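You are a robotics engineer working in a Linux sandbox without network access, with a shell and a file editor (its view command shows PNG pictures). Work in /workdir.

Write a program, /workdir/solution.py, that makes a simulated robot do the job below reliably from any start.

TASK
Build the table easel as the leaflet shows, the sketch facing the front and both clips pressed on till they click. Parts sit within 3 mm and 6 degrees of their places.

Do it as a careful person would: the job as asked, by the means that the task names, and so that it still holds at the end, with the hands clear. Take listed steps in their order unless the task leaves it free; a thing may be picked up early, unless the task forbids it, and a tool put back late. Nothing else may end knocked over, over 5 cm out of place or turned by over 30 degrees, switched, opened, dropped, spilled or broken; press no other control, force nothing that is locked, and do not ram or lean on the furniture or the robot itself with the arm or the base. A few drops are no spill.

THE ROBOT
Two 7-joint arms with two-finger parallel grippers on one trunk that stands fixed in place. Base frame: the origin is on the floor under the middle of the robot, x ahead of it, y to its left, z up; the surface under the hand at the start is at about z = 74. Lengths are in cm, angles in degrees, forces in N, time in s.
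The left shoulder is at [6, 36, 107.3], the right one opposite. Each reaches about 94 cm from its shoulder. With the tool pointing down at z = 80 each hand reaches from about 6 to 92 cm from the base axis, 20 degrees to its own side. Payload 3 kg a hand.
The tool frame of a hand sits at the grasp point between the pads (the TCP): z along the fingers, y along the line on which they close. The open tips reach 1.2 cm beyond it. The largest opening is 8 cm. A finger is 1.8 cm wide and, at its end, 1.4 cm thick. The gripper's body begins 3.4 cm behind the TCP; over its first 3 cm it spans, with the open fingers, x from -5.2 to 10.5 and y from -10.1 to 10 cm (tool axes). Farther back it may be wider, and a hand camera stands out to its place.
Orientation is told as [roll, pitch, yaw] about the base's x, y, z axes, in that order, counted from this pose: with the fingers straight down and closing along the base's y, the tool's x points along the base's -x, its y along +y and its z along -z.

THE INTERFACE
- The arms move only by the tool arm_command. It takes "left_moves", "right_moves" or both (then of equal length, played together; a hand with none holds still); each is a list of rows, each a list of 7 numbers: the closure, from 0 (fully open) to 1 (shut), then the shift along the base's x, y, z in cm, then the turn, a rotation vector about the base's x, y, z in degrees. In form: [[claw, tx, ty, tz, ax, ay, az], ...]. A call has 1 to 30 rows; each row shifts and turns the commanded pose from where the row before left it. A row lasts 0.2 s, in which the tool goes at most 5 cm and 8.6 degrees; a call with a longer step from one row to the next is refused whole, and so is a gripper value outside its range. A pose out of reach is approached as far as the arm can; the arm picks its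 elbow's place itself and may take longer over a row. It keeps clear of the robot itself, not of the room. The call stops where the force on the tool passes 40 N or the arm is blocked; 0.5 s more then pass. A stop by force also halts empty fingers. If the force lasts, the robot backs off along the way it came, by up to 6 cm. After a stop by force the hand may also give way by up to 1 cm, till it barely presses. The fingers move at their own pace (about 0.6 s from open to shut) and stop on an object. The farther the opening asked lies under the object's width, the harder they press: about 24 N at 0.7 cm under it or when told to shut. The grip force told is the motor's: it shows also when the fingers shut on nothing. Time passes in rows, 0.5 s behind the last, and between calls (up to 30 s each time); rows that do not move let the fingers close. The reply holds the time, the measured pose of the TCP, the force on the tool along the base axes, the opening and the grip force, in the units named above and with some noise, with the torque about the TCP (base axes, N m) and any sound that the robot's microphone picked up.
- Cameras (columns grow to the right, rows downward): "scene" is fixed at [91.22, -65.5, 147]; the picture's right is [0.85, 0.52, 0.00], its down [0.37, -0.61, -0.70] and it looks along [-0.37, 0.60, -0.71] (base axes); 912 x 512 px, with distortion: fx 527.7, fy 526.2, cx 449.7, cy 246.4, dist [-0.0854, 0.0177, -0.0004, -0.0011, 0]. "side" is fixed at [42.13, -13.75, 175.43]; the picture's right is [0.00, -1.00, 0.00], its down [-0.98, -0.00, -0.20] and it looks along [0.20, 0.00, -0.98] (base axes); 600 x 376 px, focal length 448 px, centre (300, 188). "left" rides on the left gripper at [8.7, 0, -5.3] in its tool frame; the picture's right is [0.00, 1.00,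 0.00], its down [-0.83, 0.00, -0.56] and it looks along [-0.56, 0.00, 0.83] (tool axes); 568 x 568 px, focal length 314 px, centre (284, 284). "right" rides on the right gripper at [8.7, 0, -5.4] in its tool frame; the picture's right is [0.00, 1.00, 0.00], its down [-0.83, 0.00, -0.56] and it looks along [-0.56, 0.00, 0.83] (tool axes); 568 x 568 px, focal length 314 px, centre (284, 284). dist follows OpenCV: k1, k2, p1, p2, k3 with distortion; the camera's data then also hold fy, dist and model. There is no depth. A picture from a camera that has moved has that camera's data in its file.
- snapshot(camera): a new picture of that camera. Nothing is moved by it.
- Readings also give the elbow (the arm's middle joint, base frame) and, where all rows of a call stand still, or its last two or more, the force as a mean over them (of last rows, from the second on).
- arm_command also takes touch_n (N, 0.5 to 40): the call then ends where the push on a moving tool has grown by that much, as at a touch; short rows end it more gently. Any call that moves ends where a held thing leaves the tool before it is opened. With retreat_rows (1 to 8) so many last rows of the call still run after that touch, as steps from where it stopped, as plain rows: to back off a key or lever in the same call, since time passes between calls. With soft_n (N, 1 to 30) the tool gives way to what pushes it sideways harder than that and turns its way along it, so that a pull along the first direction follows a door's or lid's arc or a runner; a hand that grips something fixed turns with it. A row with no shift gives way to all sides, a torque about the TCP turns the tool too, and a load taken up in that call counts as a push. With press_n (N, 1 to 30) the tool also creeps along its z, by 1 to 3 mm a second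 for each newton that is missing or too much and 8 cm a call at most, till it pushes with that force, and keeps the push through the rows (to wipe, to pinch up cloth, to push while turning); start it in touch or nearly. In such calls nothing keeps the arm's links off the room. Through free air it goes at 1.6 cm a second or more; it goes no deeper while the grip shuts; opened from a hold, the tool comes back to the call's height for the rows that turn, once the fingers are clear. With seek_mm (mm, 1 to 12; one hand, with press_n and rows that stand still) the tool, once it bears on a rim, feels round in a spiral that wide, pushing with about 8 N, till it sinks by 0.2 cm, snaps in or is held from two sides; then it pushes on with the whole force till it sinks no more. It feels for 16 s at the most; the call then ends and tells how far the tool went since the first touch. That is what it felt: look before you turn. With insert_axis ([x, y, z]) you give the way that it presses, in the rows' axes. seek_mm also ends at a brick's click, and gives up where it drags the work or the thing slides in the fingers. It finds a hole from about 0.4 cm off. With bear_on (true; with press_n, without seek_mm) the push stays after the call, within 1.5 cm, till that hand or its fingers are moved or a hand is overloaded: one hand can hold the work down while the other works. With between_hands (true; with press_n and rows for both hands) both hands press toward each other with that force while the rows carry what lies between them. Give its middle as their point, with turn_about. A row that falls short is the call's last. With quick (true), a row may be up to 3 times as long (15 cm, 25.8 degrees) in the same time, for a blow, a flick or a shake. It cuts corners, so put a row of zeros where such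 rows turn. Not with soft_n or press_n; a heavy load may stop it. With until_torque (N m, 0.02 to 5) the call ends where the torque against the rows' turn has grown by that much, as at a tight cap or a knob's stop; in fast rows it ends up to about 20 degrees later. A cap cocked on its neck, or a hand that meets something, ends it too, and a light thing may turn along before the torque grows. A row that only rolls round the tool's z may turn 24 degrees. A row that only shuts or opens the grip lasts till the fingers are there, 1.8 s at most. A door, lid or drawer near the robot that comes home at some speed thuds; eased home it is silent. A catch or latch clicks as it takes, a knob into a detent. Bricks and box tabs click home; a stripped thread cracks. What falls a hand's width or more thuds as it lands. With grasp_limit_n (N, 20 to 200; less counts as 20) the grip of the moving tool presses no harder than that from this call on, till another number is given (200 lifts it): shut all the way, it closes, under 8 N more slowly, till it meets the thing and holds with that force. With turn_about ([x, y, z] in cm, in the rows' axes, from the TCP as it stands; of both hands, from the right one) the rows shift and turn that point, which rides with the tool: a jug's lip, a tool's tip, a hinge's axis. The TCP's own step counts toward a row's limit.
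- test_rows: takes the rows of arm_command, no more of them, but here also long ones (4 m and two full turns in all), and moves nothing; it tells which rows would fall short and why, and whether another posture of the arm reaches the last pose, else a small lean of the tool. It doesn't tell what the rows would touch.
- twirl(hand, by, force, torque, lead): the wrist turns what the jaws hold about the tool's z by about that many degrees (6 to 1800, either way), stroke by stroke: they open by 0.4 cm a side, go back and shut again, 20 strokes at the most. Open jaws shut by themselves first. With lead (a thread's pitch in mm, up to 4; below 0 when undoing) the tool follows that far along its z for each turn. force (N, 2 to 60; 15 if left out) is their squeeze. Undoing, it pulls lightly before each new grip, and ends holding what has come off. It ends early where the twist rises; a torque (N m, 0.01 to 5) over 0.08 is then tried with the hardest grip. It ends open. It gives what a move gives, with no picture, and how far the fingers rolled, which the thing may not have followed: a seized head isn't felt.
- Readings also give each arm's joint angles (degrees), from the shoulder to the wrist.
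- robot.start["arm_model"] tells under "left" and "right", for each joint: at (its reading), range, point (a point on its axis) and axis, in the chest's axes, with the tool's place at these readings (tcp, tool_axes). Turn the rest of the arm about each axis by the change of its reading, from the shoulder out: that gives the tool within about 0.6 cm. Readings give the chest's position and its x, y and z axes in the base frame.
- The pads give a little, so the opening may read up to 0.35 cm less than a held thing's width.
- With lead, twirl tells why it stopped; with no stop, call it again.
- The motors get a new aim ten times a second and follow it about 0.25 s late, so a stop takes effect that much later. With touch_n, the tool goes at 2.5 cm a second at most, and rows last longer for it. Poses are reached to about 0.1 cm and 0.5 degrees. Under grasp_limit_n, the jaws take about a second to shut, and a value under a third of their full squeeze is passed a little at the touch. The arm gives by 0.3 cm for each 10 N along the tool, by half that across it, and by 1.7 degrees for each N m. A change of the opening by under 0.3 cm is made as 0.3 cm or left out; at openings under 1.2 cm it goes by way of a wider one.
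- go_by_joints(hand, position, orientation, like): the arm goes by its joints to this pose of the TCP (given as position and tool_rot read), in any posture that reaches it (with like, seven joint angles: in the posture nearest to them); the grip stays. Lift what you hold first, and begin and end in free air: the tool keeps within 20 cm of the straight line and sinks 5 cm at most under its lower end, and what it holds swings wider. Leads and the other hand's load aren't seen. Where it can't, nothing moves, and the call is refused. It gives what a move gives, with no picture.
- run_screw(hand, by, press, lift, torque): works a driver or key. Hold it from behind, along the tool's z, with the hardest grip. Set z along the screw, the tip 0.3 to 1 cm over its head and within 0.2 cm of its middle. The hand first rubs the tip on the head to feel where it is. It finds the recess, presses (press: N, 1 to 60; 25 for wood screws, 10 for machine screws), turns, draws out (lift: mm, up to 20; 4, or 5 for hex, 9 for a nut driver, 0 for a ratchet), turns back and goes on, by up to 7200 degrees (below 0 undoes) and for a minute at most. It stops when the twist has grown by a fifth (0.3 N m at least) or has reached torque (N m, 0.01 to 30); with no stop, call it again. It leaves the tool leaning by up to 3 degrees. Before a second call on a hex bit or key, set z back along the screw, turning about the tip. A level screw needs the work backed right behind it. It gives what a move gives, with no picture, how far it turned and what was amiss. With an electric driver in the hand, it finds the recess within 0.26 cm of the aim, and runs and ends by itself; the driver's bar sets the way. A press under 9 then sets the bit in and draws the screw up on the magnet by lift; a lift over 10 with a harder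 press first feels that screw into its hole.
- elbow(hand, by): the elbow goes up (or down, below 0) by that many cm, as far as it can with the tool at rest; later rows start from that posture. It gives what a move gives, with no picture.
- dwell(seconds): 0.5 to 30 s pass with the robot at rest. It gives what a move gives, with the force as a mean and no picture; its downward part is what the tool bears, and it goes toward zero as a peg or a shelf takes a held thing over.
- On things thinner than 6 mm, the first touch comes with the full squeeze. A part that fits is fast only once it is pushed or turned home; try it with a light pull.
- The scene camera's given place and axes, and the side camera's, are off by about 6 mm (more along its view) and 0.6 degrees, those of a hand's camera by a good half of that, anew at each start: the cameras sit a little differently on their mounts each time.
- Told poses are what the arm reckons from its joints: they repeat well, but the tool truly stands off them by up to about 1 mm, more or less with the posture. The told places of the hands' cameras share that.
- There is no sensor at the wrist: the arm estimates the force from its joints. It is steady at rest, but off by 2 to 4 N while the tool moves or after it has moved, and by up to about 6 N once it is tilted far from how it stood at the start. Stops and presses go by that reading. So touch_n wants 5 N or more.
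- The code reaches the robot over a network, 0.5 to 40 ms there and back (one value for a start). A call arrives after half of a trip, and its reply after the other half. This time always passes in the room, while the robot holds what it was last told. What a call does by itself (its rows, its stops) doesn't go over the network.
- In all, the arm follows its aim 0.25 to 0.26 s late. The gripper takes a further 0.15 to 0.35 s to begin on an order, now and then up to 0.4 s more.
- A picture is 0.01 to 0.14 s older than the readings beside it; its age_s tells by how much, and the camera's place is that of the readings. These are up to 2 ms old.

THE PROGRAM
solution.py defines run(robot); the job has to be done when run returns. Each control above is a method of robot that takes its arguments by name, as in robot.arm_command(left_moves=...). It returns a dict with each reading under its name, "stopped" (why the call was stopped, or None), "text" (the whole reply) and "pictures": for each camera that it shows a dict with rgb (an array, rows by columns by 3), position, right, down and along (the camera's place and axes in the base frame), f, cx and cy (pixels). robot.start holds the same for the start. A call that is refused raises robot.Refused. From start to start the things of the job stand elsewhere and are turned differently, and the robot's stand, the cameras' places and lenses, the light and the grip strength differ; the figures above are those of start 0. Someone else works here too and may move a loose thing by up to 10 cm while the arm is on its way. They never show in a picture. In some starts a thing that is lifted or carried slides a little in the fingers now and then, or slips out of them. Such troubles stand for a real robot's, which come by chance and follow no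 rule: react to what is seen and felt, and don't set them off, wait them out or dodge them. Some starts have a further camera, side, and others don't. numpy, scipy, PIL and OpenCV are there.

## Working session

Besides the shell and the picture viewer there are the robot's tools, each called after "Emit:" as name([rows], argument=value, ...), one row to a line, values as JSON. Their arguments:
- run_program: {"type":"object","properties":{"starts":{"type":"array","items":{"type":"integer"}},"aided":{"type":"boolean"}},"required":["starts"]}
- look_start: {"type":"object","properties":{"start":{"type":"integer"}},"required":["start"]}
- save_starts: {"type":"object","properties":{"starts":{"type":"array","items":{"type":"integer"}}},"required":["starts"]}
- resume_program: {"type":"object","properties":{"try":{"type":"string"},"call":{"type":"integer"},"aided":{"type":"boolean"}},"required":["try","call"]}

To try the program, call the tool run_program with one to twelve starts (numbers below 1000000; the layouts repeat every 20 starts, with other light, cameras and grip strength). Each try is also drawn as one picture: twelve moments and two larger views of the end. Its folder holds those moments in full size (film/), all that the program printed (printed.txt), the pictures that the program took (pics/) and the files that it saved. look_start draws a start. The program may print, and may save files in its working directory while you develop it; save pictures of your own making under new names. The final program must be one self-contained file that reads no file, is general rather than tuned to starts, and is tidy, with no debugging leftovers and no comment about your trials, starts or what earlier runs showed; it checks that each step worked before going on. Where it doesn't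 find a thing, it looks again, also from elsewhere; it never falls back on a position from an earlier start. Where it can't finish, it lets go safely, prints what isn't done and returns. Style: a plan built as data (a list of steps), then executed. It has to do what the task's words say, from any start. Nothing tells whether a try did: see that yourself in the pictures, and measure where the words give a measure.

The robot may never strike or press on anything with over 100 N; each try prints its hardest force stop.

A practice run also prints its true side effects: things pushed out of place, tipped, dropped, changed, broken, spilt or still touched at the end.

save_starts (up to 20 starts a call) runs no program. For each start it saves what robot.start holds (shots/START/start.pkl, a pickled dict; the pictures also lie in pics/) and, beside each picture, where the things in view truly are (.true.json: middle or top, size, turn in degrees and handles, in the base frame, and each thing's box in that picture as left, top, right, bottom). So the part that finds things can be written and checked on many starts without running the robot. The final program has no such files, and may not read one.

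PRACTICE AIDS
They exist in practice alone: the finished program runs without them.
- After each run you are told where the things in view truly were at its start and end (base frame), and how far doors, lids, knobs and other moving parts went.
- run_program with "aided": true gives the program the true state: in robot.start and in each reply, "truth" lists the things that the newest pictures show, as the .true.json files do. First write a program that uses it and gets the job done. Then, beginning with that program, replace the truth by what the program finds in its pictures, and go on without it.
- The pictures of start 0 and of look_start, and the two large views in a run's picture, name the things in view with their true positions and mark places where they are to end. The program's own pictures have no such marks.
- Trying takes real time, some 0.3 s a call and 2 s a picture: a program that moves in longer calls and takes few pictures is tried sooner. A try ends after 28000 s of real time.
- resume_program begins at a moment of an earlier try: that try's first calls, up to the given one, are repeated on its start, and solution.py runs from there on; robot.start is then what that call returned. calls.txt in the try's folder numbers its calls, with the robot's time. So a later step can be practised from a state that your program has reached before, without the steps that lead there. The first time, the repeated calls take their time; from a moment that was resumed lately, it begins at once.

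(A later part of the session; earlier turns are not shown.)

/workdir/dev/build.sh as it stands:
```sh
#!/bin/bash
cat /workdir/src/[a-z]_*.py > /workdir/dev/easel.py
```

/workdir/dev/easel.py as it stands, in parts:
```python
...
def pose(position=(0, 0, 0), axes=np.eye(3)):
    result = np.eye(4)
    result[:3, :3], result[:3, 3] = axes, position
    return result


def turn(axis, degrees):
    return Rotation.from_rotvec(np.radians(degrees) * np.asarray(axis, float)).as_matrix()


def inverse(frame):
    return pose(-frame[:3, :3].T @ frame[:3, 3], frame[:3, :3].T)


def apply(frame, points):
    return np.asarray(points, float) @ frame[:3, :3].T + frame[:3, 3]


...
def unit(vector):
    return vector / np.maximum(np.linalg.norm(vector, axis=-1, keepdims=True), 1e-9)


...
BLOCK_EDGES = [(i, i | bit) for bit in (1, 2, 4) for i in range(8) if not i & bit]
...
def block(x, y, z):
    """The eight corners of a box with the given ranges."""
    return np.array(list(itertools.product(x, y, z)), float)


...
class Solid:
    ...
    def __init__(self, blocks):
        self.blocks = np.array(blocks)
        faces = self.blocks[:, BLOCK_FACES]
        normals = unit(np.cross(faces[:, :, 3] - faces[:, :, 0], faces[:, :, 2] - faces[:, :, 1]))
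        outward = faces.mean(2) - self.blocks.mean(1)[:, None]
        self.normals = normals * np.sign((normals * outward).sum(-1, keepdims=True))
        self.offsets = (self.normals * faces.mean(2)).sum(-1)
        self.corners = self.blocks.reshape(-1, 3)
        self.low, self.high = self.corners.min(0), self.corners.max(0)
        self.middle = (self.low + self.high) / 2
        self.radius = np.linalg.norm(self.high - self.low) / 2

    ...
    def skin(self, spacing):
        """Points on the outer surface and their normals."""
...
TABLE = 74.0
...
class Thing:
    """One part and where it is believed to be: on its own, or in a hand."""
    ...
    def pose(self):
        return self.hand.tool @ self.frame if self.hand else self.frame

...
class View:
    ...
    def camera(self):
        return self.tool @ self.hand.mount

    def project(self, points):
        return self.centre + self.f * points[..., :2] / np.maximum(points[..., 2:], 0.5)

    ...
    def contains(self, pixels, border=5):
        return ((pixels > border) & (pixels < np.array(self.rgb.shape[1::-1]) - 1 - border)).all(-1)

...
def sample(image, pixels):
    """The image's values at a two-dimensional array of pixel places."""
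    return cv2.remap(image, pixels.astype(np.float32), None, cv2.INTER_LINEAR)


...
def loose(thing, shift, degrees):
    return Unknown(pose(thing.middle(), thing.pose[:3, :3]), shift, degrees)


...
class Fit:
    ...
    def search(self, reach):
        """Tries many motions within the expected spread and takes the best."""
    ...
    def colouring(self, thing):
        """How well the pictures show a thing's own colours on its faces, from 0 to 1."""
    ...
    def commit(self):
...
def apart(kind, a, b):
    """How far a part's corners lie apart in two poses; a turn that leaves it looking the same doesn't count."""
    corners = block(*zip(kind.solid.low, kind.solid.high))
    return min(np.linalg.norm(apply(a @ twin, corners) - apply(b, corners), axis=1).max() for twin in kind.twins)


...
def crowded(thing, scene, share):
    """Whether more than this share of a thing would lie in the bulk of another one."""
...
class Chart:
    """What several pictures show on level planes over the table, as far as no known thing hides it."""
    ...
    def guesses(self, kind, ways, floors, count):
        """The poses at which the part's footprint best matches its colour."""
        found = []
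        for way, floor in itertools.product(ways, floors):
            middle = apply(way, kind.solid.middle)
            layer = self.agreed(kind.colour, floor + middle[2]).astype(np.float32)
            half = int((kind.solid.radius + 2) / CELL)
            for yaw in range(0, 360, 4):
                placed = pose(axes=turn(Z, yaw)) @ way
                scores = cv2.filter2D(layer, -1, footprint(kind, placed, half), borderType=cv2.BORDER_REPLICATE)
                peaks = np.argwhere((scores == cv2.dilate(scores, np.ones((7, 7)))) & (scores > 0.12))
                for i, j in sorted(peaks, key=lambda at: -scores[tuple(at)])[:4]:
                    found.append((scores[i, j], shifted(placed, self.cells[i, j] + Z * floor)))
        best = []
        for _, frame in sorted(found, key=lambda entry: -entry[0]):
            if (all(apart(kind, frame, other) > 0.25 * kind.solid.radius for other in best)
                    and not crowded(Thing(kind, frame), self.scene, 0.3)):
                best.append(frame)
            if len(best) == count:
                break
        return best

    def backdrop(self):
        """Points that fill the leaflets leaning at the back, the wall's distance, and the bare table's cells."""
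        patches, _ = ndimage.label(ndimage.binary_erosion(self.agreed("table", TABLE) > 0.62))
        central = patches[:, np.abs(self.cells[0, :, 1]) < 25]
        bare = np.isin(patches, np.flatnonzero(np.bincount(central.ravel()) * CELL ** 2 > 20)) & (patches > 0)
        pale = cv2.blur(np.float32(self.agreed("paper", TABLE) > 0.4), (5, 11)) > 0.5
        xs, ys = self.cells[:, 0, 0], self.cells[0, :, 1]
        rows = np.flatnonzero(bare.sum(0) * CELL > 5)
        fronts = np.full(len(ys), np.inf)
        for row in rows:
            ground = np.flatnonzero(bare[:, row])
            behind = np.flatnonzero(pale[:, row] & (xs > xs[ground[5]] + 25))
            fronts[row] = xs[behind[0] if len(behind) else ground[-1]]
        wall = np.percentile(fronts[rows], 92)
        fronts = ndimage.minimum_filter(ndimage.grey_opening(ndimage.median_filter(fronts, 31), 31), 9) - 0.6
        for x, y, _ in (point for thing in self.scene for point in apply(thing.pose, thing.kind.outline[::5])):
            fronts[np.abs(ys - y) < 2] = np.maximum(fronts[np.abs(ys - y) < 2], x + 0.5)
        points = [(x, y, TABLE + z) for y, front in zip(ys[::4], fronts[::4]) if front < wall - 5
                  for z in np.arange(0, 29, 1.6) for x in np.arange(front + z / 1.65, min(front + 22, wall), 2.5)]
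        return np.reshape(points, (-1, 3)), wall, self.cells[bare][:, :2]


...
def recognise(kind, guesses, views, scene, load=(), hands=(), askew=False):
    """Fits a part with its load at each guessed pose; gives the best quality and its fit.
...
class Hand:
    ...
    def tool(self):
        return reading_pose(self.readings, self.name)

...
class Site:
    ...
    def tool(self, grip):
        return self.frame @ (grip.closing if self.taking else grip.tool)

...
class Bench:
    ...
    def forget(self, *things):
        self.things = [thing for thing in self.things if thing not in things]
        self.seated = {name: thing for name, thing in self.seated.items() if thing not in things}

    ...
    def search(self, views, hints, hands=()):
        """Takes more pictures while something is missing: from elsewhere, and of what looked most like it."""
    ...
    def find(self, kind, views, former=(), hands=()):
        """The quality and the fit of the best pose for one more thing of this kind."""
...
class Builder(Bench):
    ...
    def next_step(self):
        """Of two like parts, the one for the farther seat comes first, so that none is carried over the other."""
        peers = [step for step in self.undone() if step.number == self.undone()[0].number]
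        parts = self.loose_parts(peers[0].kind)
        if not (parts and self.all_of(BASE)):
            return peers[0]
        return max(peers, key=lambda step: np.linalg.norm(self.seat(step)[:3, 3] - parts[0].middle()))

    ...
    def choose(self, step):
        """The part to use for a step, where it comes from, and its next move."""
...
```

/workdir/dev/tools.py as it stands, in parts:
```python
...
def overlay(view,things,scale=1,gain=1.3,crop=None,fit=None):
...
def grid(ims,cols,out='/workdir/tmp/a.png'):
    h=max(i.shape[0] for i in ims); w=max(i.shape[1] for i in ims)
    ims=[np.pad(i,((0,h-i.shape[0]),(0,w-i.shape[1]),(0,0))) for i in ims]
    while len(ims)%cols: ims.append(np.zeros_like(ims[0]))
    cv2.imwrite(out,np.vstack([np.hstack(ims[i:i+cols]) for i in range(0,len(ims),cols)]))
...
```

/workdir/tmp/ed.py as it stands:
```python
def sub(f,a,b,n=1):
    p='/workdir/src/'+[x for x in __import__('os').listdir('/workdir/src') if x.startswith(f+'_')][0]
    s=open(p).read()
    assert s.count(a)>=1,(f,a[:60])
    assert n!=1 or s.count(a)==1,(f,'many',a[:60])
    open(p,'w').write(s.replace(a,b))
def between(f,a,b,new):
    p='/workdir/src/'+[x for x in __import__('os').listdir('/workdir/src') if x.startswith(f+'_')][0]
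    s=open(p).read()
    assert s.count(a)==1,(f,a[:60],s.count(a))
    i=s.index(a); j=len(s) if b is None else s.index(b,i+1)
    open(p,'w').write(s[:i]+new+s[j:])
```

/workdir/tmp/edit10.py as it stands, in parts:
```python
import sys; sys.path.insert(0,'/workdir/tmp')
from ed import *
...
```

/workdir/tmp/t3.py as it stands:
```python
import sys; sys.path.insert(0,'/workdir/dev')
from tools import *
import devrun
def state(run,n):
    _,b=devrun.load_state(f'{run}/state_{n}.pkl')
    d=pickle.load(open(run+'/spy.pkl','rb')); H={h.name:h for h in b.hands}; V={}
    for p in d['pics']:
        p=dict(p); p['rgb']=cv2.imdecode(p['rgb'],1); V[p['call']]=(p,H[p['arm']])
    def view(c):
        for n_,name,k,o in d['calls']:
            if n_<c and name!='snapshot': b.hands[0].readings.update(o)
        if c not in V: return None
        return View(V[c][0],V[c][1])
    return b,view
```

Emit:
resume_program(try="043_start78", call=329, aided=true)

```text
start 78: the program ran to its end; ended at 479 s after 37 calls; force stops 0; side effects: ez board is still touched; picture: runs/044_start78/film.png
truly, at the start (base frame, cm): easel base middle [59.2, 1.6, 75.0], turned -177.0 degrees; easel side middle [65.9, 28.3, 82.1], turned -84.0 degrees; easel side middle [66.7, 20.4, 82.1], turned -84.0 degrees; cross rail middle [56.4, 23.3, 76.2], turned -84.0 degrees; cross rail middle [42.0, 22.1, 75.4], turned 113.0 degrees; pencil ledge middle [40.7, -1.9, 75.1], turned -100.0 degrees; drawing board middle [69.2, -19.9, 82.2], turned -93.0 degrees; stump cup middle [40.1, -29.5, 77.0], turned -37.0 degrees; board clip middle [62.3, -15.5, 77.9], turned -93.0 degrees; board clip middle [61.8, -23.5, 77.9], turned -93.0 degrees; slotted rack middle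 [61.3, 23.8, 74.9], turned -84.0 degrees; board holder middle [65.2, -19.7, 76.0], turned -93.0 degrees; eraser pack middle [67.0, -47.0, 74.9], turned -83.0 degrees; brown mailer left inner wall middle [49.6, -51.6, 74.1], turned to 0.0 degrees (shut 90.0, open 0.0); brown mailer left wall top middle [49.6, -54.5, 74.1], turned to 0.0 degrees (shut 90.0, open 0.0); brown mailer left back ear middle [58.0, -57.9, 74.1], turned to 0.0 degrees (shut 90.0, open 0.0)
truly, at the end (base frame, cm): easel base middle [59.2, 1.6, 75.0], turned -177.0 degrees; easel side middle [67.7, 2.1, 82.3], turned -177.0 degrees; easel side middle [55.7, 1.4, 82.3], turned -177.0 degrees; cross rail middle [61.8, -0.4, 88.4], turned -177.0 degrees; cross rail middle [62.0, -3.0, 78.0], turned -177.0 degrees; pencil ledge middle [61.4, 5.7, 78.9], turned -177.0 degrees; drawing board middle [59.5, -34.0, 85.3], turned 158.0 degrees; stump cup middle [39.0, -28.1, 77.0], turned -4.0 degrees; board clip middle [62.3, -15.5, 77.9], turned -93.0 degrees; eraser pack middle [67.2, -47.1, 74.9], turned -84.0 degrees; board holder middle [65.2, -19.7, 76.0], turned -93.0 degrees; brown mailer left lid wing middle [66.5, -59.7, 74.1], turned to 0.0 degrees (shut 90.0, open 0.0); brown mailer left back ear middle [57.8, -58.3, 74.2], turned to 0.0 degrees (shut 90.0, open 0.0); brown mailer left inner wall middle [49.3, -52.1, 74.2], turned to 0.0 degrees (shut 90.0, open 0.0); brown mailer left wall top middle [49.3, -55.0, 74.1], turned to 0.0 degrees (shut 90.0, open 0.0); brown mailer left outer wall middle [49.4, -58.0, 74.1], turned to 0.0 degrees (shut 90.0, open 0.0)
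truly, parts that move: brown mailer left inner wall turns from 90 (shut) to 0 (open) degrees: 0 at the start, 0 to 0 on the way, 0 at the end; brown mailer left wall top turns from 90 (shut) to 0 (open) degrees: 0 at the start, 0 to 0 on the way, 0 at the end; brown mailer left back ear turns from 90 (shut) to 0 (open) degrees: 0 at the start, 0 to 0 on the way, 0 at the end; brown mailer left lid wing turns from 90 (shut) to 0 (open) degrees: 0 at the start, 0 to 0 on the way, 0 at the end; brown mailer left outer wall turns from 90 (shut) to 0 (open) degrees: -0 at the start, -0 to -0 on the way, 0 at the end
```

```bash
cd /workdir; cut -c1-200 runs/044_start78/log.txt
```

```text
320 428s start 2.39 [59.99 -52.57 75.28] {'centre': [55.8, -41.6, 74.3], 'yaw': 156.0, 'tilt': 90}
321 448s lift 1 2.39 [59.93 -52.59 76.28] {'centre': [55.7, -41.6, 74.8], 'yaw': 156.0, 'tilt': 87}
322 450s lift 2 2.39 [60 -52.6 77.27] {'centre': [55.8, -41.7, 75.3], 'yaw': 156.0, 'tilt': 83}
323 452s lift 3 2.39 [60.02 -52.63 78.23] {'centre': [55.7, -41.8, 75.8], 'yaw': 156.0, 'tilt': 79}
324 453s arc 20 2.39 [60.42 -51.71 80.51] {'centre': [55.9, -41.2, 76.9], 'yaw': 157.0, 'tilt': 71}
325 455s arc 35 2.39 [61.18 -49.86 84.01] {'centre': [56.4, -40.2, 78.7], 'yaw': 157.0, 'tilt': 57}
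326 457s arc 50 2.39 [62.27 -47.34 86.94] {'centre': [57.0, -38.9, 80.1], 'yaw': 157.0, 'tilt': 42}
327 459s arc 65 2.39 [63.64 -44.21 89.06] {'centre': [57.8, -37.1, 81.3], 'yaw': 157.0, 'tilt': 29}
328 460s arc 80 2.39 [65.2 -40.76 90.13] {'centre': [59.3, -33.8, 82.2], 'yaw': 157.0, 'tilt': 27}
329 462s arc 90 2.39 [66.28 -38.29 90.34] {'centre': [59.9, -32.6, 81.9], 'yaw': 158.0, 'tilt': 17}
330 464s hang 2.39 [66.26 -38.31 94.34] {'centre': [59.9, -32.6, 85.9], 'yaw': 158.0, 'tilt': 17}
331 466s tilt 10 2.39 [66.36 -38.18 94.33] {'centre': [59.4, -33.9, 85.5], 'yaw': 158.0, 'tilt': 7}
332 467s tilt 19 2.39 [66.38 -38.04 94.25] {'centre': [58.9, -34.9, 85.4], 'yaw': 158.0, 'tilt': 2}
333 469s tilt 30 2.39 [66.51 -37.86 94.28] {'centre': [58.5, -36.1, 85.5], 'yaw': 158.0, 'tilt': 11}
334 470s tilt 45 2.39 [66.53 -37.71 94.04] {'centre': [57.9, -37.6, 85.7], 'yaw': 157.0, 'tilt': 23}
335 472s tilt 0 2.39 [66.24 -38.34 94.31] {'centre': [60.4, -31.9, 86.0], 'yaw': 156.0, 'tilt': 22}
336 474s tilt -19 2.39 [66.12 -38.64 94.32] {'centre': [60.6, -31.5, 86.3], 'yaw': 157.0, 'tilt': 26}
337 476s tilt 0 2.39 [66.24 -38.28 94.36] {'centre': [59.6, -34.0, 85.3], 'yaw': 158.0, 'tilt': 7}
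338 479s moved 2.39 [66.21 -38.38 94.31] {'centre': [59.5, -34.0, 85.3], 'yaw': 158.0, 'tilt': 7}
338 479s real 43.28
```

```bash
cd /workdir; python3 - <<'EOF'
import glob,re,os
for d in sorted(glob.glob('runs/0[2-4]*')):
    if not os.path.exists(d+'/log.txt') or not os.path.exists(d+'/spy.pkl'): continue
    L=open(d+'/log.txt').read().split('\n'); st=None
    for i,l in enumerate(L):
        w=l.split()
        if len(w)>3 and w[2]=='====': st=(w[0],' '.join(w[3:]))
        if len(w)>3 and w[2]=='TROUBLE' and ('left the tool' in l or 'slipped' in l or 'set-up' in l or 'resumed' in l):
            nxt=[x for x in L[i+1:i+14] if re.search(r' (seeking|found) ',x)]
            if nxt:
                c=nxt[0].split()[0]; nx=[' '.join(x.split()[2:]) for x in nxt if x.split()[0]==c]
                f=[x for x in nx if x.startswith('found')]
                print(d[5:],st,w[0],c,f[0] if f else nx[:3], 'askew' if any('True' in x for x in nx[:nx.index(f[0])] ) else '' ) if f else print(d[5:],st,w[0],c,nx[:3])
EOF
```

```text
027_start5 ('153', 'top rail') 164 190 found rail 0.94 [33.32 26.07 74.56] [0 1 0] 
028_start12 ('56', 'right side') 67 95 found side 0.96 [62.55 7.75 76.42] [-0.97 -0.21 0.08] askew
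028_start6 ('56', 'right side') 67 95 found side 0.94 [69.31 19.34 74.39] [-1 0 0] 
032_start6 ('115', 'right side') 126 152 found side 0.95 [69.14 18.93 74.5] [-1 0 0] 
034_start25 ('89', 'low rail') 99 127 found rail 0.9 [61.17 11.86 75.46] [0 -0.03 1] 
037_start46 ('97', 'low rail') 112 145 found rail 0.79 [37.11 32.54 75.39] [0 0 1] askew
037_start52 ('209', 'ledge') 223 256 found ledge 0.88 [49.12 -22.38 75.26] [0 0 1] 
037_start52 ('381', 'left clip') 392 425 found clip 0.85 [65.76 -19.31 77.99] [0 0.02 1] 
037_start52 ('518', 'cup') 532 562 found cup 0.95 [71.09 2.91 75.89] [0.01 1 0] 
037_start53 ('164', 'top rail') 178 213 found rail 0.93 [33.36 11.11 74.47] [0 1 0] 
037_start54 ('101', 'low rail') 115 148 found rail 0.93 [46.1 19.77 76.22] [0 0.06 1] 
037_start54 ('548', 'cup') 560 591 found cup 0.94 [60.66 -47.31 75.74] [0.01 1 0] 
038_start58 ('397', 'cup') 411 444 found cup 0.94 [55.06 -20.37 75.87] [0 1 0] 
038_start59 ('276', 'ledge') 291 324 found ledge 0.63 [37.31 -25.47 75.18] [0 0 1] 
038_start63 ('374', 'left clip') 378 411 ['seeking clip 3 False 0', 'seeking clip 10 False 0.06', 'seeking clip 8 True 0.06']
038_start66 ('435', 'cup') 449 480 found cup 0.95 [65.53 18.09 75.79] [0 1 0] 
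038_start67 ('97', 'low rail') 111 141 found rail 0.95 [28.28 23.99 74.54] [0 1 0] 
039_start46 None 97 130 found rail 0.77 [54.59 24.09 75.62] [-0.04 1 0.05] askew
042_start69 ('59', 'left side') 73 106 found side 0.97 [58.39 5.05 75.82] [-0.98 -0.01 -0.18] askew
042_start72 ('153', 'top rail') 167 200 found rail 0.95 [64.52 31.2 76.32] [0 -1 -0.03] askew
042_start73 ('303', 'right clip') 318 351 found clip 0.77 [73.97 -44.46 74.63] [0.03 1 0.04] askew
042_start76 ('259', 'board') 273 306 ['seeking board 3 False 0.44', 'seeking board 14 False 0.44', 'seeking board 8 True 0.44']
043_start78 None 277 309 found board 0.97 [55.91 -40.18 74.2] [0 -1 0] 
043_start78 ('320', 'board') 333 363 ['seeking board 3 False 0.04', 'seeking board 14 False 0.31', 'seeking board 3 True 0.31']
```

```bash
cd /workdir; cat > tmp/edit11.py <<'EOF'
import sys; sys.path.insert(0,'/workdir/tmp')
from ed import *
between('e','''        best = []
        for _, frame in sorted(found''','''    def backdrop(self)''','''        return self.distinct(kind, [frame for _, frame in sorted(found, key=lambda entry: -entry[0])], count)

    def distinct(self, kind, frames, count):
        """The first of these poses that differ from each other and that no known thing rules out."""
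        kept = []
        for frame in frames:
            if (len(kept) < count and all(apart(kind, frame, other) > 0.25 * kind.solid.radius for other in kept)
                    and not crowded(Thing(kind, frame), self.scene, 0.3)):
                kept.append(frame)
        return kept

    def cover(self, kind, frames, border):
        """For each pose, how much more the part's faces show its colours than a border round its outline does."""
        rng = np.random.default_rng(0)
        faces = rng.choice(len(kind.skin), 24)
        lengths = np.linalg.norm(kind.edges[:, 1] - kind.edges[:, 0], axis=1) * kind.juts.any(1)
        edges = rng.choice(len(lengths), 40, p=lengths / lengths.sum())
        starts, ways = kind.edges[edges, 0], kind.edges[edges, 1] - kind.edges[edges, 0]
        rims, sums = starts + rng.random((len(edges), 1)) * ways, np.zeros((2, 2, len(frames)))
        for view, depth in zip(self.views, self.depths):
            seen = inverse(view.camera()) @ frames
            eyes = -np.einsum("ni,nij->nj", seen[:, :3, 3], seen[:, :3, :3])[:, None]
            across = unit(np.cross(ways, rims - eyes))
            jut = (across * kind.juts[edges]).sum(-1, keepdims=True)
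            likeness = np.maximum(view.likeness(kind.colour), view.likeness("paper") * kind.papered.any())
            for total, points, counts in zip(sums, (kind.skin[faces], rims + border * np.sign(jut) * across),
                                             (1.0, np.abs(jut[..., 0]) > 0.7)):
                points = points @ seen[:, :3, :3].transpose(0, 2, 1) + seen[:, None, :3, 3]
                pixels = view.project(points)
                counts = counts * view.contains(pixels) * (points[..., 2] < sample(depth, pixels / 4) + 1)
                total += (counts * sample(likeness, pixels)).sum(1), counts.sum(1)
        return sums[0, 0] / (sums[0, 1] + 12) - (sums[1, 0] + 5) / (sums[1, 1] + 10)

    def tumbled(self, kind, place, count):
        """Poses at any tilt near a place: several broods of random ones are bred till they fit the part's colours."""
        rng, middle = np.random.default_rng(0), kind.solid.middle
        corners = block(*zip(kind.solid.low, kind.solid.high)) - middle

        def poses(spins, middles):
            frames = np.tile(np.eye(4), (len(middles), 1, 1))
            frames[:, :3, :3] = spins.as_matrix()
            middles[:, 2] = np.maximum(middles[:, 2], TABLE - (frames[:, 2, :3] @ corners.T).min(1))
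            frames[:, :3, 3] = middles - frames[:, :3, :3] @ middle
            return frames
        frames = poses(Rotation.random(20000, rng), rng.normal((*place[:2], TABLE + 1), (11, 11, 3), (20000, 3)))
        for broods, step in zip((48, 32, 24, 16, 16, 12, 12, 12), np.geomspace(2.0, 0.3, 8)):
            ranked = frames[np.argsort(-self.cover(kind, frames, 0.3 + step / 2))]
            parents = np.repeat(self.distinct(kind, ranked[:1500], broods), 3000 // broods, axis=0)
            noise = rng.normal(size=(len(parents), 6)) * step * rng.random((len(parents), 1))
            sizes = np.linalg.norm(kind.solid.high - kind.solid.low * 1.0)
            spins = Rotation.from_matrix(parents[:, :3, :3]) * Rotation.from_rotvec(noise[:, 3:] / kind.arms)
            frames = poses(spins, parents[:, :3, :3] @ middle + parents[:, :3, 3] + noise[:, :3])
        best = self.distinct(kind, frames[np.argsort(-self.cover(kind, frames, 0.4))], count)
        return best

''')
EOF
python3 tmp/edit11.py; python3 - <<'EOF'
import sys; sys.path.insert(0,'/workdir/tmp')
from ed import *
sub('e','''            sizes = np.linalg.norm(kind.solid.high - kind.solid.low * 1.0)
''','')
sub('e','noise[:, 3:] / kind.arms','noise[:, 3:] / levers')
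sub('e','''        corners = block(*zip(kind.solid.low, kind.solid.high)) - middle

''','''        corners = block(*zip(kind.solid.low, kind.solid.high)) - middle
        levers = np.sqrt(kind.solid.radius ** 2 - corners[0] ** 2) * 0.7

''')
EOF
dev/build.sh
cat > tmp/y1.py <<'EOF'
# tumbled search on logged drops
import sys,time; sys.path.insert(0,'/workdir/tmp')
from t3 import *
CASES=[('037_start46',97,112,145,(37.11,32.54,75.39)),('037_start52',209,223,256,(49.12,-22.38,75.26)),('037_start52',381,392,425,(65.76,-19.31,77.99)),
('037_start52',518,532,562,(71.09,2.91,75.89)),('037_start53',164,178,213,(33.36,11.11,74.47)),('037_start54',101,115,148,(46.1,19.77,76.22)),
('037_start54',548,560,591,(60.66,-47.31,75.74)),('038_start58',397,411,444,(55.06,-20.37,75.87)),('038_start59',276,291,324,(37.31,-25.47,75.18)),
('038_start66',435,449,480,(65.53,18.09,75.79)),('038_start67',97,111,141,(28.28,23.99,74.54)),('042_start69',59,73,106,(58.39,5.05,75.82)),
('042_start72',153,167,200,(64.52,31.2,76.32)),('042_start73',303,318,351,(73.97,-44.46,74.63)),('042_start76',259,273,306,(66.2,-21,83.1)),('043_start78',320,333,363,(61.4,-10.5,77.2))]
def case(i):
    run,n,a,z,true=CASES[i]; b,view=state('runs/'+run,n)
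    t,_,m=b.choose(b.next_step()); b.forget(t); view(a+1); place=m.hand.tool[:3,3]
    views=[v for v in map(view,range(a,z+1)) if v]
    return b,t,views,place,np.array(true)
if __name__=='__main__':
  for i in (map(int,sys.argv[1:]) if sys.argv[1:] else range(len(CASES))):
    b,t,views,place,true=case(i); k=t.kind
    t0=time.time(); ch=Chart(views,b.things); G=ch.tumbled(k,place,4); t1=time.time()-t0
    print(i,CASES[i][0],k.name,'fell',np.linalg.norm((true-place)[:2]).round(0),f'{t1:.1f}s',[(np.linalg.norm(apply(g,k.solid.middle)-true).round(1).item(),s.round(2).item()) for g,s in zip(G,ch.cover(k,np.array(G),.4))],end=' ')
    flips=[pose(k.solid.middle,turn(ax,180*bool(ax.any())))@pose(-k.solid.middle) for ax in (0*X,X,Y,Z)]
    t0=time.time(); q,f=recognise(k,[g@fl for g in G for fl in flips],views,b.things,askew=True)
    print(f'q {q:.2f}',f and np.linalg.norm(f.commit().things[0].middle()-true).round(2),f and f.things[0].pose[2,:3].round(2),f'{time.time()-t0:.1f}s',flush=True)
EOF
python3 tmp/y1.py
```

```text
0 037_start46 rail fell 21.0 3.6s [(19.6, 0.77), (19.7, 0.68), (19.5, 0.68), (19.4, 0.67)] q 0.86 19.44 [-0.07  0.85  0.52] 3.5s
1 037_start52 ledge fell 10.0 3.5s [(5.6, 0.63), (6.9, 0.59), (6.1, 0.59), (4.5, 0.59)] q 0.32 5.57 [-0.   -0.91  0.43] 4.2s
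2 037_start52 clip fell 0.0 3.4s [(0.3, 0.79), (0.2, 0.79), (0.2, 0.78), (0.2, 0.78)] q 0.84 0.04 [-0.01 -0.02  1.  ] 2.0s
3 037_start52 cup fell 3.0 3.6s [(0.5, 0.72), (1.2, 0.72), (0.6, 0.7), (1.1, 0.7)] q 0.95 0.02 [0.02 1.   0.  ] 3.0s
4 037_start53 rail fell 8.0 3.7s [(0.5, 0.82), (0.5, 0.7), (3.2, 0.64), (1.1, 0.64)] q 0.93 0.01 [-0.   -1.   -0.02] 3.2s
5 037_start54 rail fell 1.0 3.7s [(0.3, 0.74), (0.4, 0.74), (0.9, 0.7), (0.7, 0.67)] q 0.94 0.04 [-0.    0.04  1.  ] 3.6s
6 037_start54 cup fell 18.0 3.5s [(1.1, 0.77), (1.1, 0.76), (0.7, 0.76), (0.6, 0.74)] q 0.93 0.04 [ 1.   -0.01  0.01] 2.4s
7 038_start58 cup fell 14.0 3.9s [(1.2, 0.79), (1.4, 0.78), (1.1, 0.78), (0.4, 0.77)] q 0.93 0.02 [-0.    1.    0.01] 2.7s
8 038_start59 ledge fell 7.0 3.3s [(30.0, 0.65), (30.0, 0.64), (27.6, 0.59), (29.3, 0.58)] q 0.33 30.19 [ 0.24  0.83 -0.5 ] 5.0s
9 038_start66 cup fell 5.0 3.7s [(0.7, 0.81), (0.4, 0.81), (0.8, 0.78), (0.9, 0.77)] q 0.95 0.01 [-0.01  1.    0.  ] 3.4s
10 038_start67 rail fell 1.0 3.5s [(0.2, 0.81), (2.7, 0.72), (0.3, 0.7), (3.1, 0.69)] q 0.95 0.01 [0.   1.   0.01] 2.7s
11 042_start69 side fell 8.0 4.1s [(0.1, 0.89), (0.8, 0.74), (2.7, 0.71), (1.4, 0.66)] q 0.97 0.01 [-0.98 -0.01 -0.18] 5.8s
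12 042_start72 rail fell 7.0 4.0s [(0.2, 0.76), (0.4, 0.68), (0.1, 0.68), (2.7, 0.64)] q 0.95 0.01 [ 0.   -1.   -0.04] 3.7s
13 042_start73 clip fell 26.0 3.6s [(0.5, 0.77), (0.5, 0.77), (0.9, 0.76), (0.4, 0.75)] q 0.77 0.01 [-0.03 -1.    0.04] 2.2s
14 042_start76 board fell 1.0 4.2s [(0.5, 0.68), (0.6, 0.65), (1.0, 0.54), (28.6, 0.53)] q 0.82 0.07 [ 0.09 -0.08  0.99] 4.6s
15 043_start78 board fell 7.0 3.8s [(0.2, 0.67), (0.9, 0.63), (0.1, 0.62), (0.7, 0.61)] q 0.86 0.08 [ 0.22 -0.97  0.11] 6.5s
```

```bash
cd /workdir; cat > tmp/y2.py <<'EOF'
from y1 import *
ims=[]
for i in (1,8):
    b,t,views,place,true=case(i); k=t.kind
    ch=Chart(views,b.things); G=ch.tumbled(k,place,4)
    q,f=b.find(k,views); T=f.commit().things[0]
    print(q,T.middle(),[ch.cover(k,np.array([T.pose]+G),bd).round(2) for bd in (1.3,.8,.4)],Fit(views,{T:loose(T,1,1)},b.things).colouring(T))
    for v in views[1:3]:
        ims.append(overlay(v,[Thing(k,G[0])],.56)); ims.append(cv2.rotate(cv2.resize(np.repeat((255*v.likeness(k.colour))[...,None],3,2).astype(np.uint8),None,fx=.56,fy=.56),cv2.ROTATE_180))
grid(ims,4)
EOF
cd tmp; cd ..; PYTHONPATH=tmp python3 tmp/y2.py
```

```text
Traceback (most recent call last):
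  File "/workdir/tmp/y2.py", line 1, in <module>
    from y1 import *
  File "/workdir/tmp/y1.py", line 3, in <module>
    from t3 import *
  File "/workdir/tmp/t3.py", line 2, in <module>
    from tools import *
  File "/workdir/dev/tools.py", line 2, in <module>
    from easel import *
  File "/workdir/dev/easel.py", line 12, in <module>
    import cv2
ModuleNotFoundError: No module named 'cv2'
```

View /workdir/tmp/a.png

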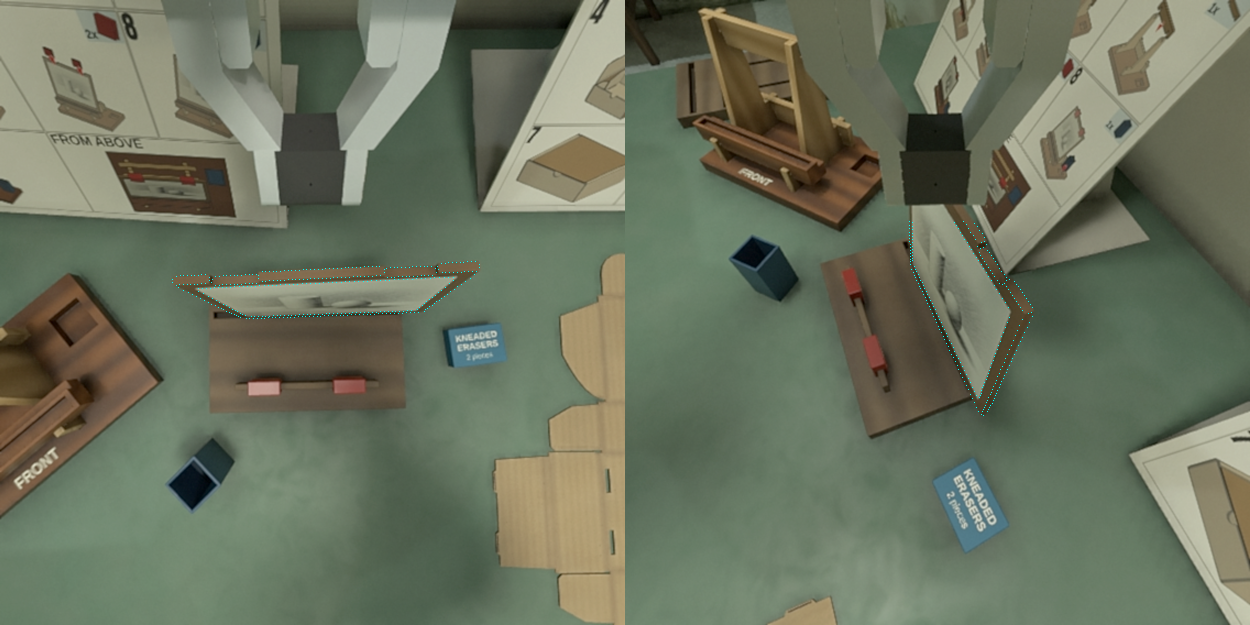

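```bash
cd /workdir; python3 tmp/y2.py
```

```text
0.8750382405933665 [ 49.12420988 -22.38087751  75.25591364] [array([0.48, 0.73, 0.64, 0.74, 0.65]), array([0.42, 0.71, 0.62, 0.67, 0.63]), array([0.35, 0.63, 0.59, 0.59, 0.59])] 0.8981568202655817
0.6269175346074872 [ 37.31040577 -25.46674936  75.18078441] [array([0.34, 0.59, 0.67, 0.59, 0.6 ]), array([0.3 , 0.65, 0.62, 0.63, 0.62]), array([0.25, 0.65, 0.64, 0.59, 0.58])] 0.7269741984849916
```

View /workdir/tmp/a.png

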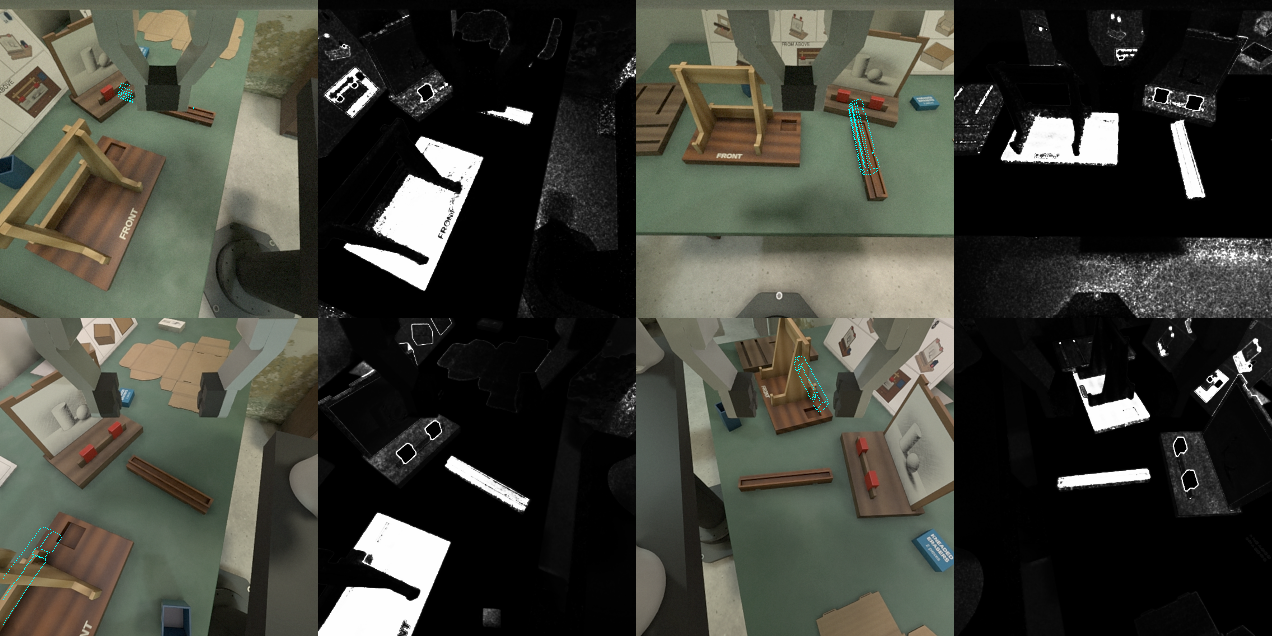

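```bash
cd /workdir; cat > tmp/edit12.py <<'EOF'
import sys; sys.path.insert(0,'/workdir/tmp')
from ed import *
sub('a','''        self.middle = (self.low + self.high) / 2
''','''        self.box, self.middle = block(*zip(self.low, self.high)), (self.low + self.high) / 2
''')
sub('e','''    corners = block(*zip(kind.solid.low, kind.solid.high))
    return min(np.linalg.norm(apply(a @ twin, corners) - apply(b, corners), axis=1).max() for twin in kind.twins)
''','''    box = kind.solid.box
    return min(np.linalg.norm(apply(a @ twin, box) - apply(b, box), axis=1).max() for twin in kind.twins)
''')
between('e','''    def cover(self''','''    def backdrop(self)''','''    def cover(self, kind, frames, border):
        """For each pose, how much more the part's faces show its colours than a border round its box does."""
        rng, edges = np.random.default_rng(0), kind.solid.box[BLOCK_EDGES]
        lengths = np.linalg.norm(edges[:, 1] - edges[:, 0], axis=1)
        starts, ends = rng.choice(edges, 48, p=lengths / lengths.sum()).transpose(1, 0, 2)
        faces, rims = rng.choice(kind.skin, 24), starts + rng.random((48, 1)) * (ends - starts)
        juts = unit(np.sign(((starts + ends) / 2 - kind.solid.middle).round(3)))
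        inner, outer = np.zeros((2, 2, len(frames)))
        for view, depth in zip(self.views, self.depths):
            seen = inverse(view.camera()) @ frames
            across = unit(np.cross(ends - starts, rims + seen[:, None, :3, 3] @ seen[:, :3, :3]))
            jut = (across * juts).sum(-1, keepdims=True)
            likeness = np.maximum(view.likeness(kind.colour), view.likeness("paper") * kind.papered.any())
            for sums, points, counts in ((inner, faces, 1.0),
                                         (outer, rims + border * np.sign(jut) * across, np.abs(jut[..., 0]) > 0.7)):
                points = points @ seen[:, :3, :3].transpose(0, 2, 1) + seen[:, None, :3, 3]
                pixels = view.project(points)
                counts = counts * view.contains(pixels) * (points[..., 2] < sample(depth, pixels / 4) + 1)
                sums += (counts * sample(likeness, pixels)).sum(1), counts.sum(1)
        return inner[0] / (inner[1] + 12) - (outer[0] + 5) / (outer[1] + 10)

    def tumbled(self, kind, place, count):
        """Poses at any tilt near a place. Broods of random ones are bred till they match the part's colours.

        As the colours hardly tell which way round the part lies, each pose comes with its three half turns.
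        """
        rng, middle = np.random.default_rng(0), kind.solid.middle
        corners = kind.solid.box - middle
        levers = 0.7 * np.sqrt(kind.solid.radius ** 2 - corners[0] ** 2)
        spins, middles = Rotation.random(20000, rng), rng.normal((*place[:2], TABLE + 1), (11, 11, 3), (20000, 3))
        for broods, step in zip((48, 32, 24, 16, 16, 12, 12, 12, count), np.geomspace(2.0, 0.25, 9)):
            frames = np.tile(np.eye(4), (len(middles), 1, 1))
            frames[:, :3, :3] = spins.as_matrix()
            middles[:, 2] = np.maximum(middles[:, 2], TABLE - (frames[:, 2, :3] @ corners.T).min(1))
            frames[:, :3, 3] = middles - spins.apply(middle)
            best = self.distinct(kind, frames[np.argsort(-self.cover(kind, frames, 0.3 + step / 2))], broods)
            parents = np.repeat(best, 3000 // broods, axis=0)
            shifts, turns = rng.normal(size=(2, len(parents), 3)) * step * rng.random((len(parents), 1))
            spins = Rotation.from_matrix(parents[:, :3, :3]) * Rotation.from_rotvec(turns / levers)
            middles = parents[:, :3, :3] @ middle + parents[:, :3, 3] + shifts
        return [frame @ pose(middle, turn(axis, 180)) @ pose(-middle) for frame in best for axis in (0 * X, X, Y, Z)]

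''')
EOF
python3 tmp/edit12.py; dev/build.sh
python3 - <<'EOF'
s=open('/workdir/tmp/y1.py').read()
s=s.replace("zip(G,ch.cover(k,np.array(G),.4))","zip(G[::4],ch.cover(k,np.array(G[::4]),.4))").replace("[g@fl for g in G for fl in flips]","G")
open('/workdir/tmp/y1.py','w').write(s)
EOF
python3 tmp/y1.py
```

```text
0 037_start46 rail fell 21.0 4.8s [(19.2, 0.82), (19.7, 0.78), (19.4, 0.78), (19.5, 0.75)] q 0.86 19.44 [-0.07  0.85  0.52] 4.4s
1 037_start52 ledge fell 10.0 4.3s [(0.5, 0.89), (0.6, 0.89), (0.6, 0.87), (0.6, 0.86)] q 0.88 0.02 [-0.01  0.02  1.  ] 4.7s
2 037_start52 clip fell 0.0 4.3s [(0.3, 0.89), (0.1, 0.89), (0.1, 0.89), (0.4, 0.87)] q 0.67 0.23 [ 1.    0.07 -0.04] 2.4s
3 037_start52 cup fell 3.0 4.4s [(0.7, 0.92), (0.6, 0.92), (0.5, 0.92), (0.8, 0.91)] q 0.95 0.02 [0.02 1.   0.  ] 3.6s
4 037_start53 rail fell 8.0 4.7s [(0.5, 0.85), (0.5, 0.82), (2.3, 0.76), (1.0, 0.76)] q 0.93 0.01 [-0.   -1.   -0.02] 3.8s
5 037_start54 rail fell 1.0 4.9s [(0.5, 0.8), (1.2, 0.79), (1.9, 0.74), (1.1, 0.73)] q 0.94 0.02 [-0.    0.06  1.  ] 4.5s
6 037_start54 cup fell 18.0 4.5s [(0.4, 0.84), (0.7, 0.82), (0.7, 0.82), (0.9, 0.81)] q 0.93 0.04 [ 1.   -0.01  0.01] 2.7s
7 038_start58 cup fell 14.0 4.9s [(0.7, 0.9), (0.9, 0.89), (0.5, 0.89), (0.5, 0.89)] q 0.93 0.02 [-0.    1.    0.01] 3.2s
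8 038_start59 ledge fell 7.0 4.3s [(0.7, 0.75), (0.7, 0.72), (0.7, 0.72), (0.6, 0.71)] q 0.65 0.02 [ 0.   -0.08  1.  ] 5.3s
9 038_start66 cup fell 5.0 4.3s [(0.6, 0.87), (0.5, 0.87), (0.3, 0.87), (0.7, 0.84)] q 0.95 0.01 [1.   0.01 0.  ] 3.4s
10 038_start67 rail fell 1.0 3.8s [(0.3, 0.87), (0.5, 0.82), (2.2, 0.79), (2.2, 0.74)] q 0.95 0.01 [0.   1.   0.01] 2.7s
11 042_start69 side fell 8.0 4.5s [(0.2, 0.89), (0.3, 0.82), (1.2, 0.78), (1.2, 0.77)] q 0.97 0.01 [-0.98 -0.01 -0.18] 5.9s
12 042_start72 rail fell 7.0 4.5s [(0.3, 0.8), (0.5, 0.79), (2.0, 0.79), (0.9, 0.75)] q 0.95 0.01 [-0.    1.   -0.04] 3.9s
13 042_start73 clip fell 26.0 4.1s [(0.7, 0.87), (0.6, 0.86), (0.8, 0.86), (0.7, 0.86)] q 0.77 0.0 [0.03 1.   0.04] 2.2s
14 042_start76 board fell 1.0 4.2s [(0.8, 0.69), (0.3, 0.7), (26.9, 0.6), (28.7, 0.6)] q 0.82 0.07 [ 0.09 -0.08  0.99] 4.8s
15 043_start78 board fell 7.0 4.0s [(2.2, 0.76), (0.1, 0.69), (1.0, 0.69), (2.6, 0.67)] q 0.86 0.08 [ 0.22 -0.97  0.11] 6.3s
```

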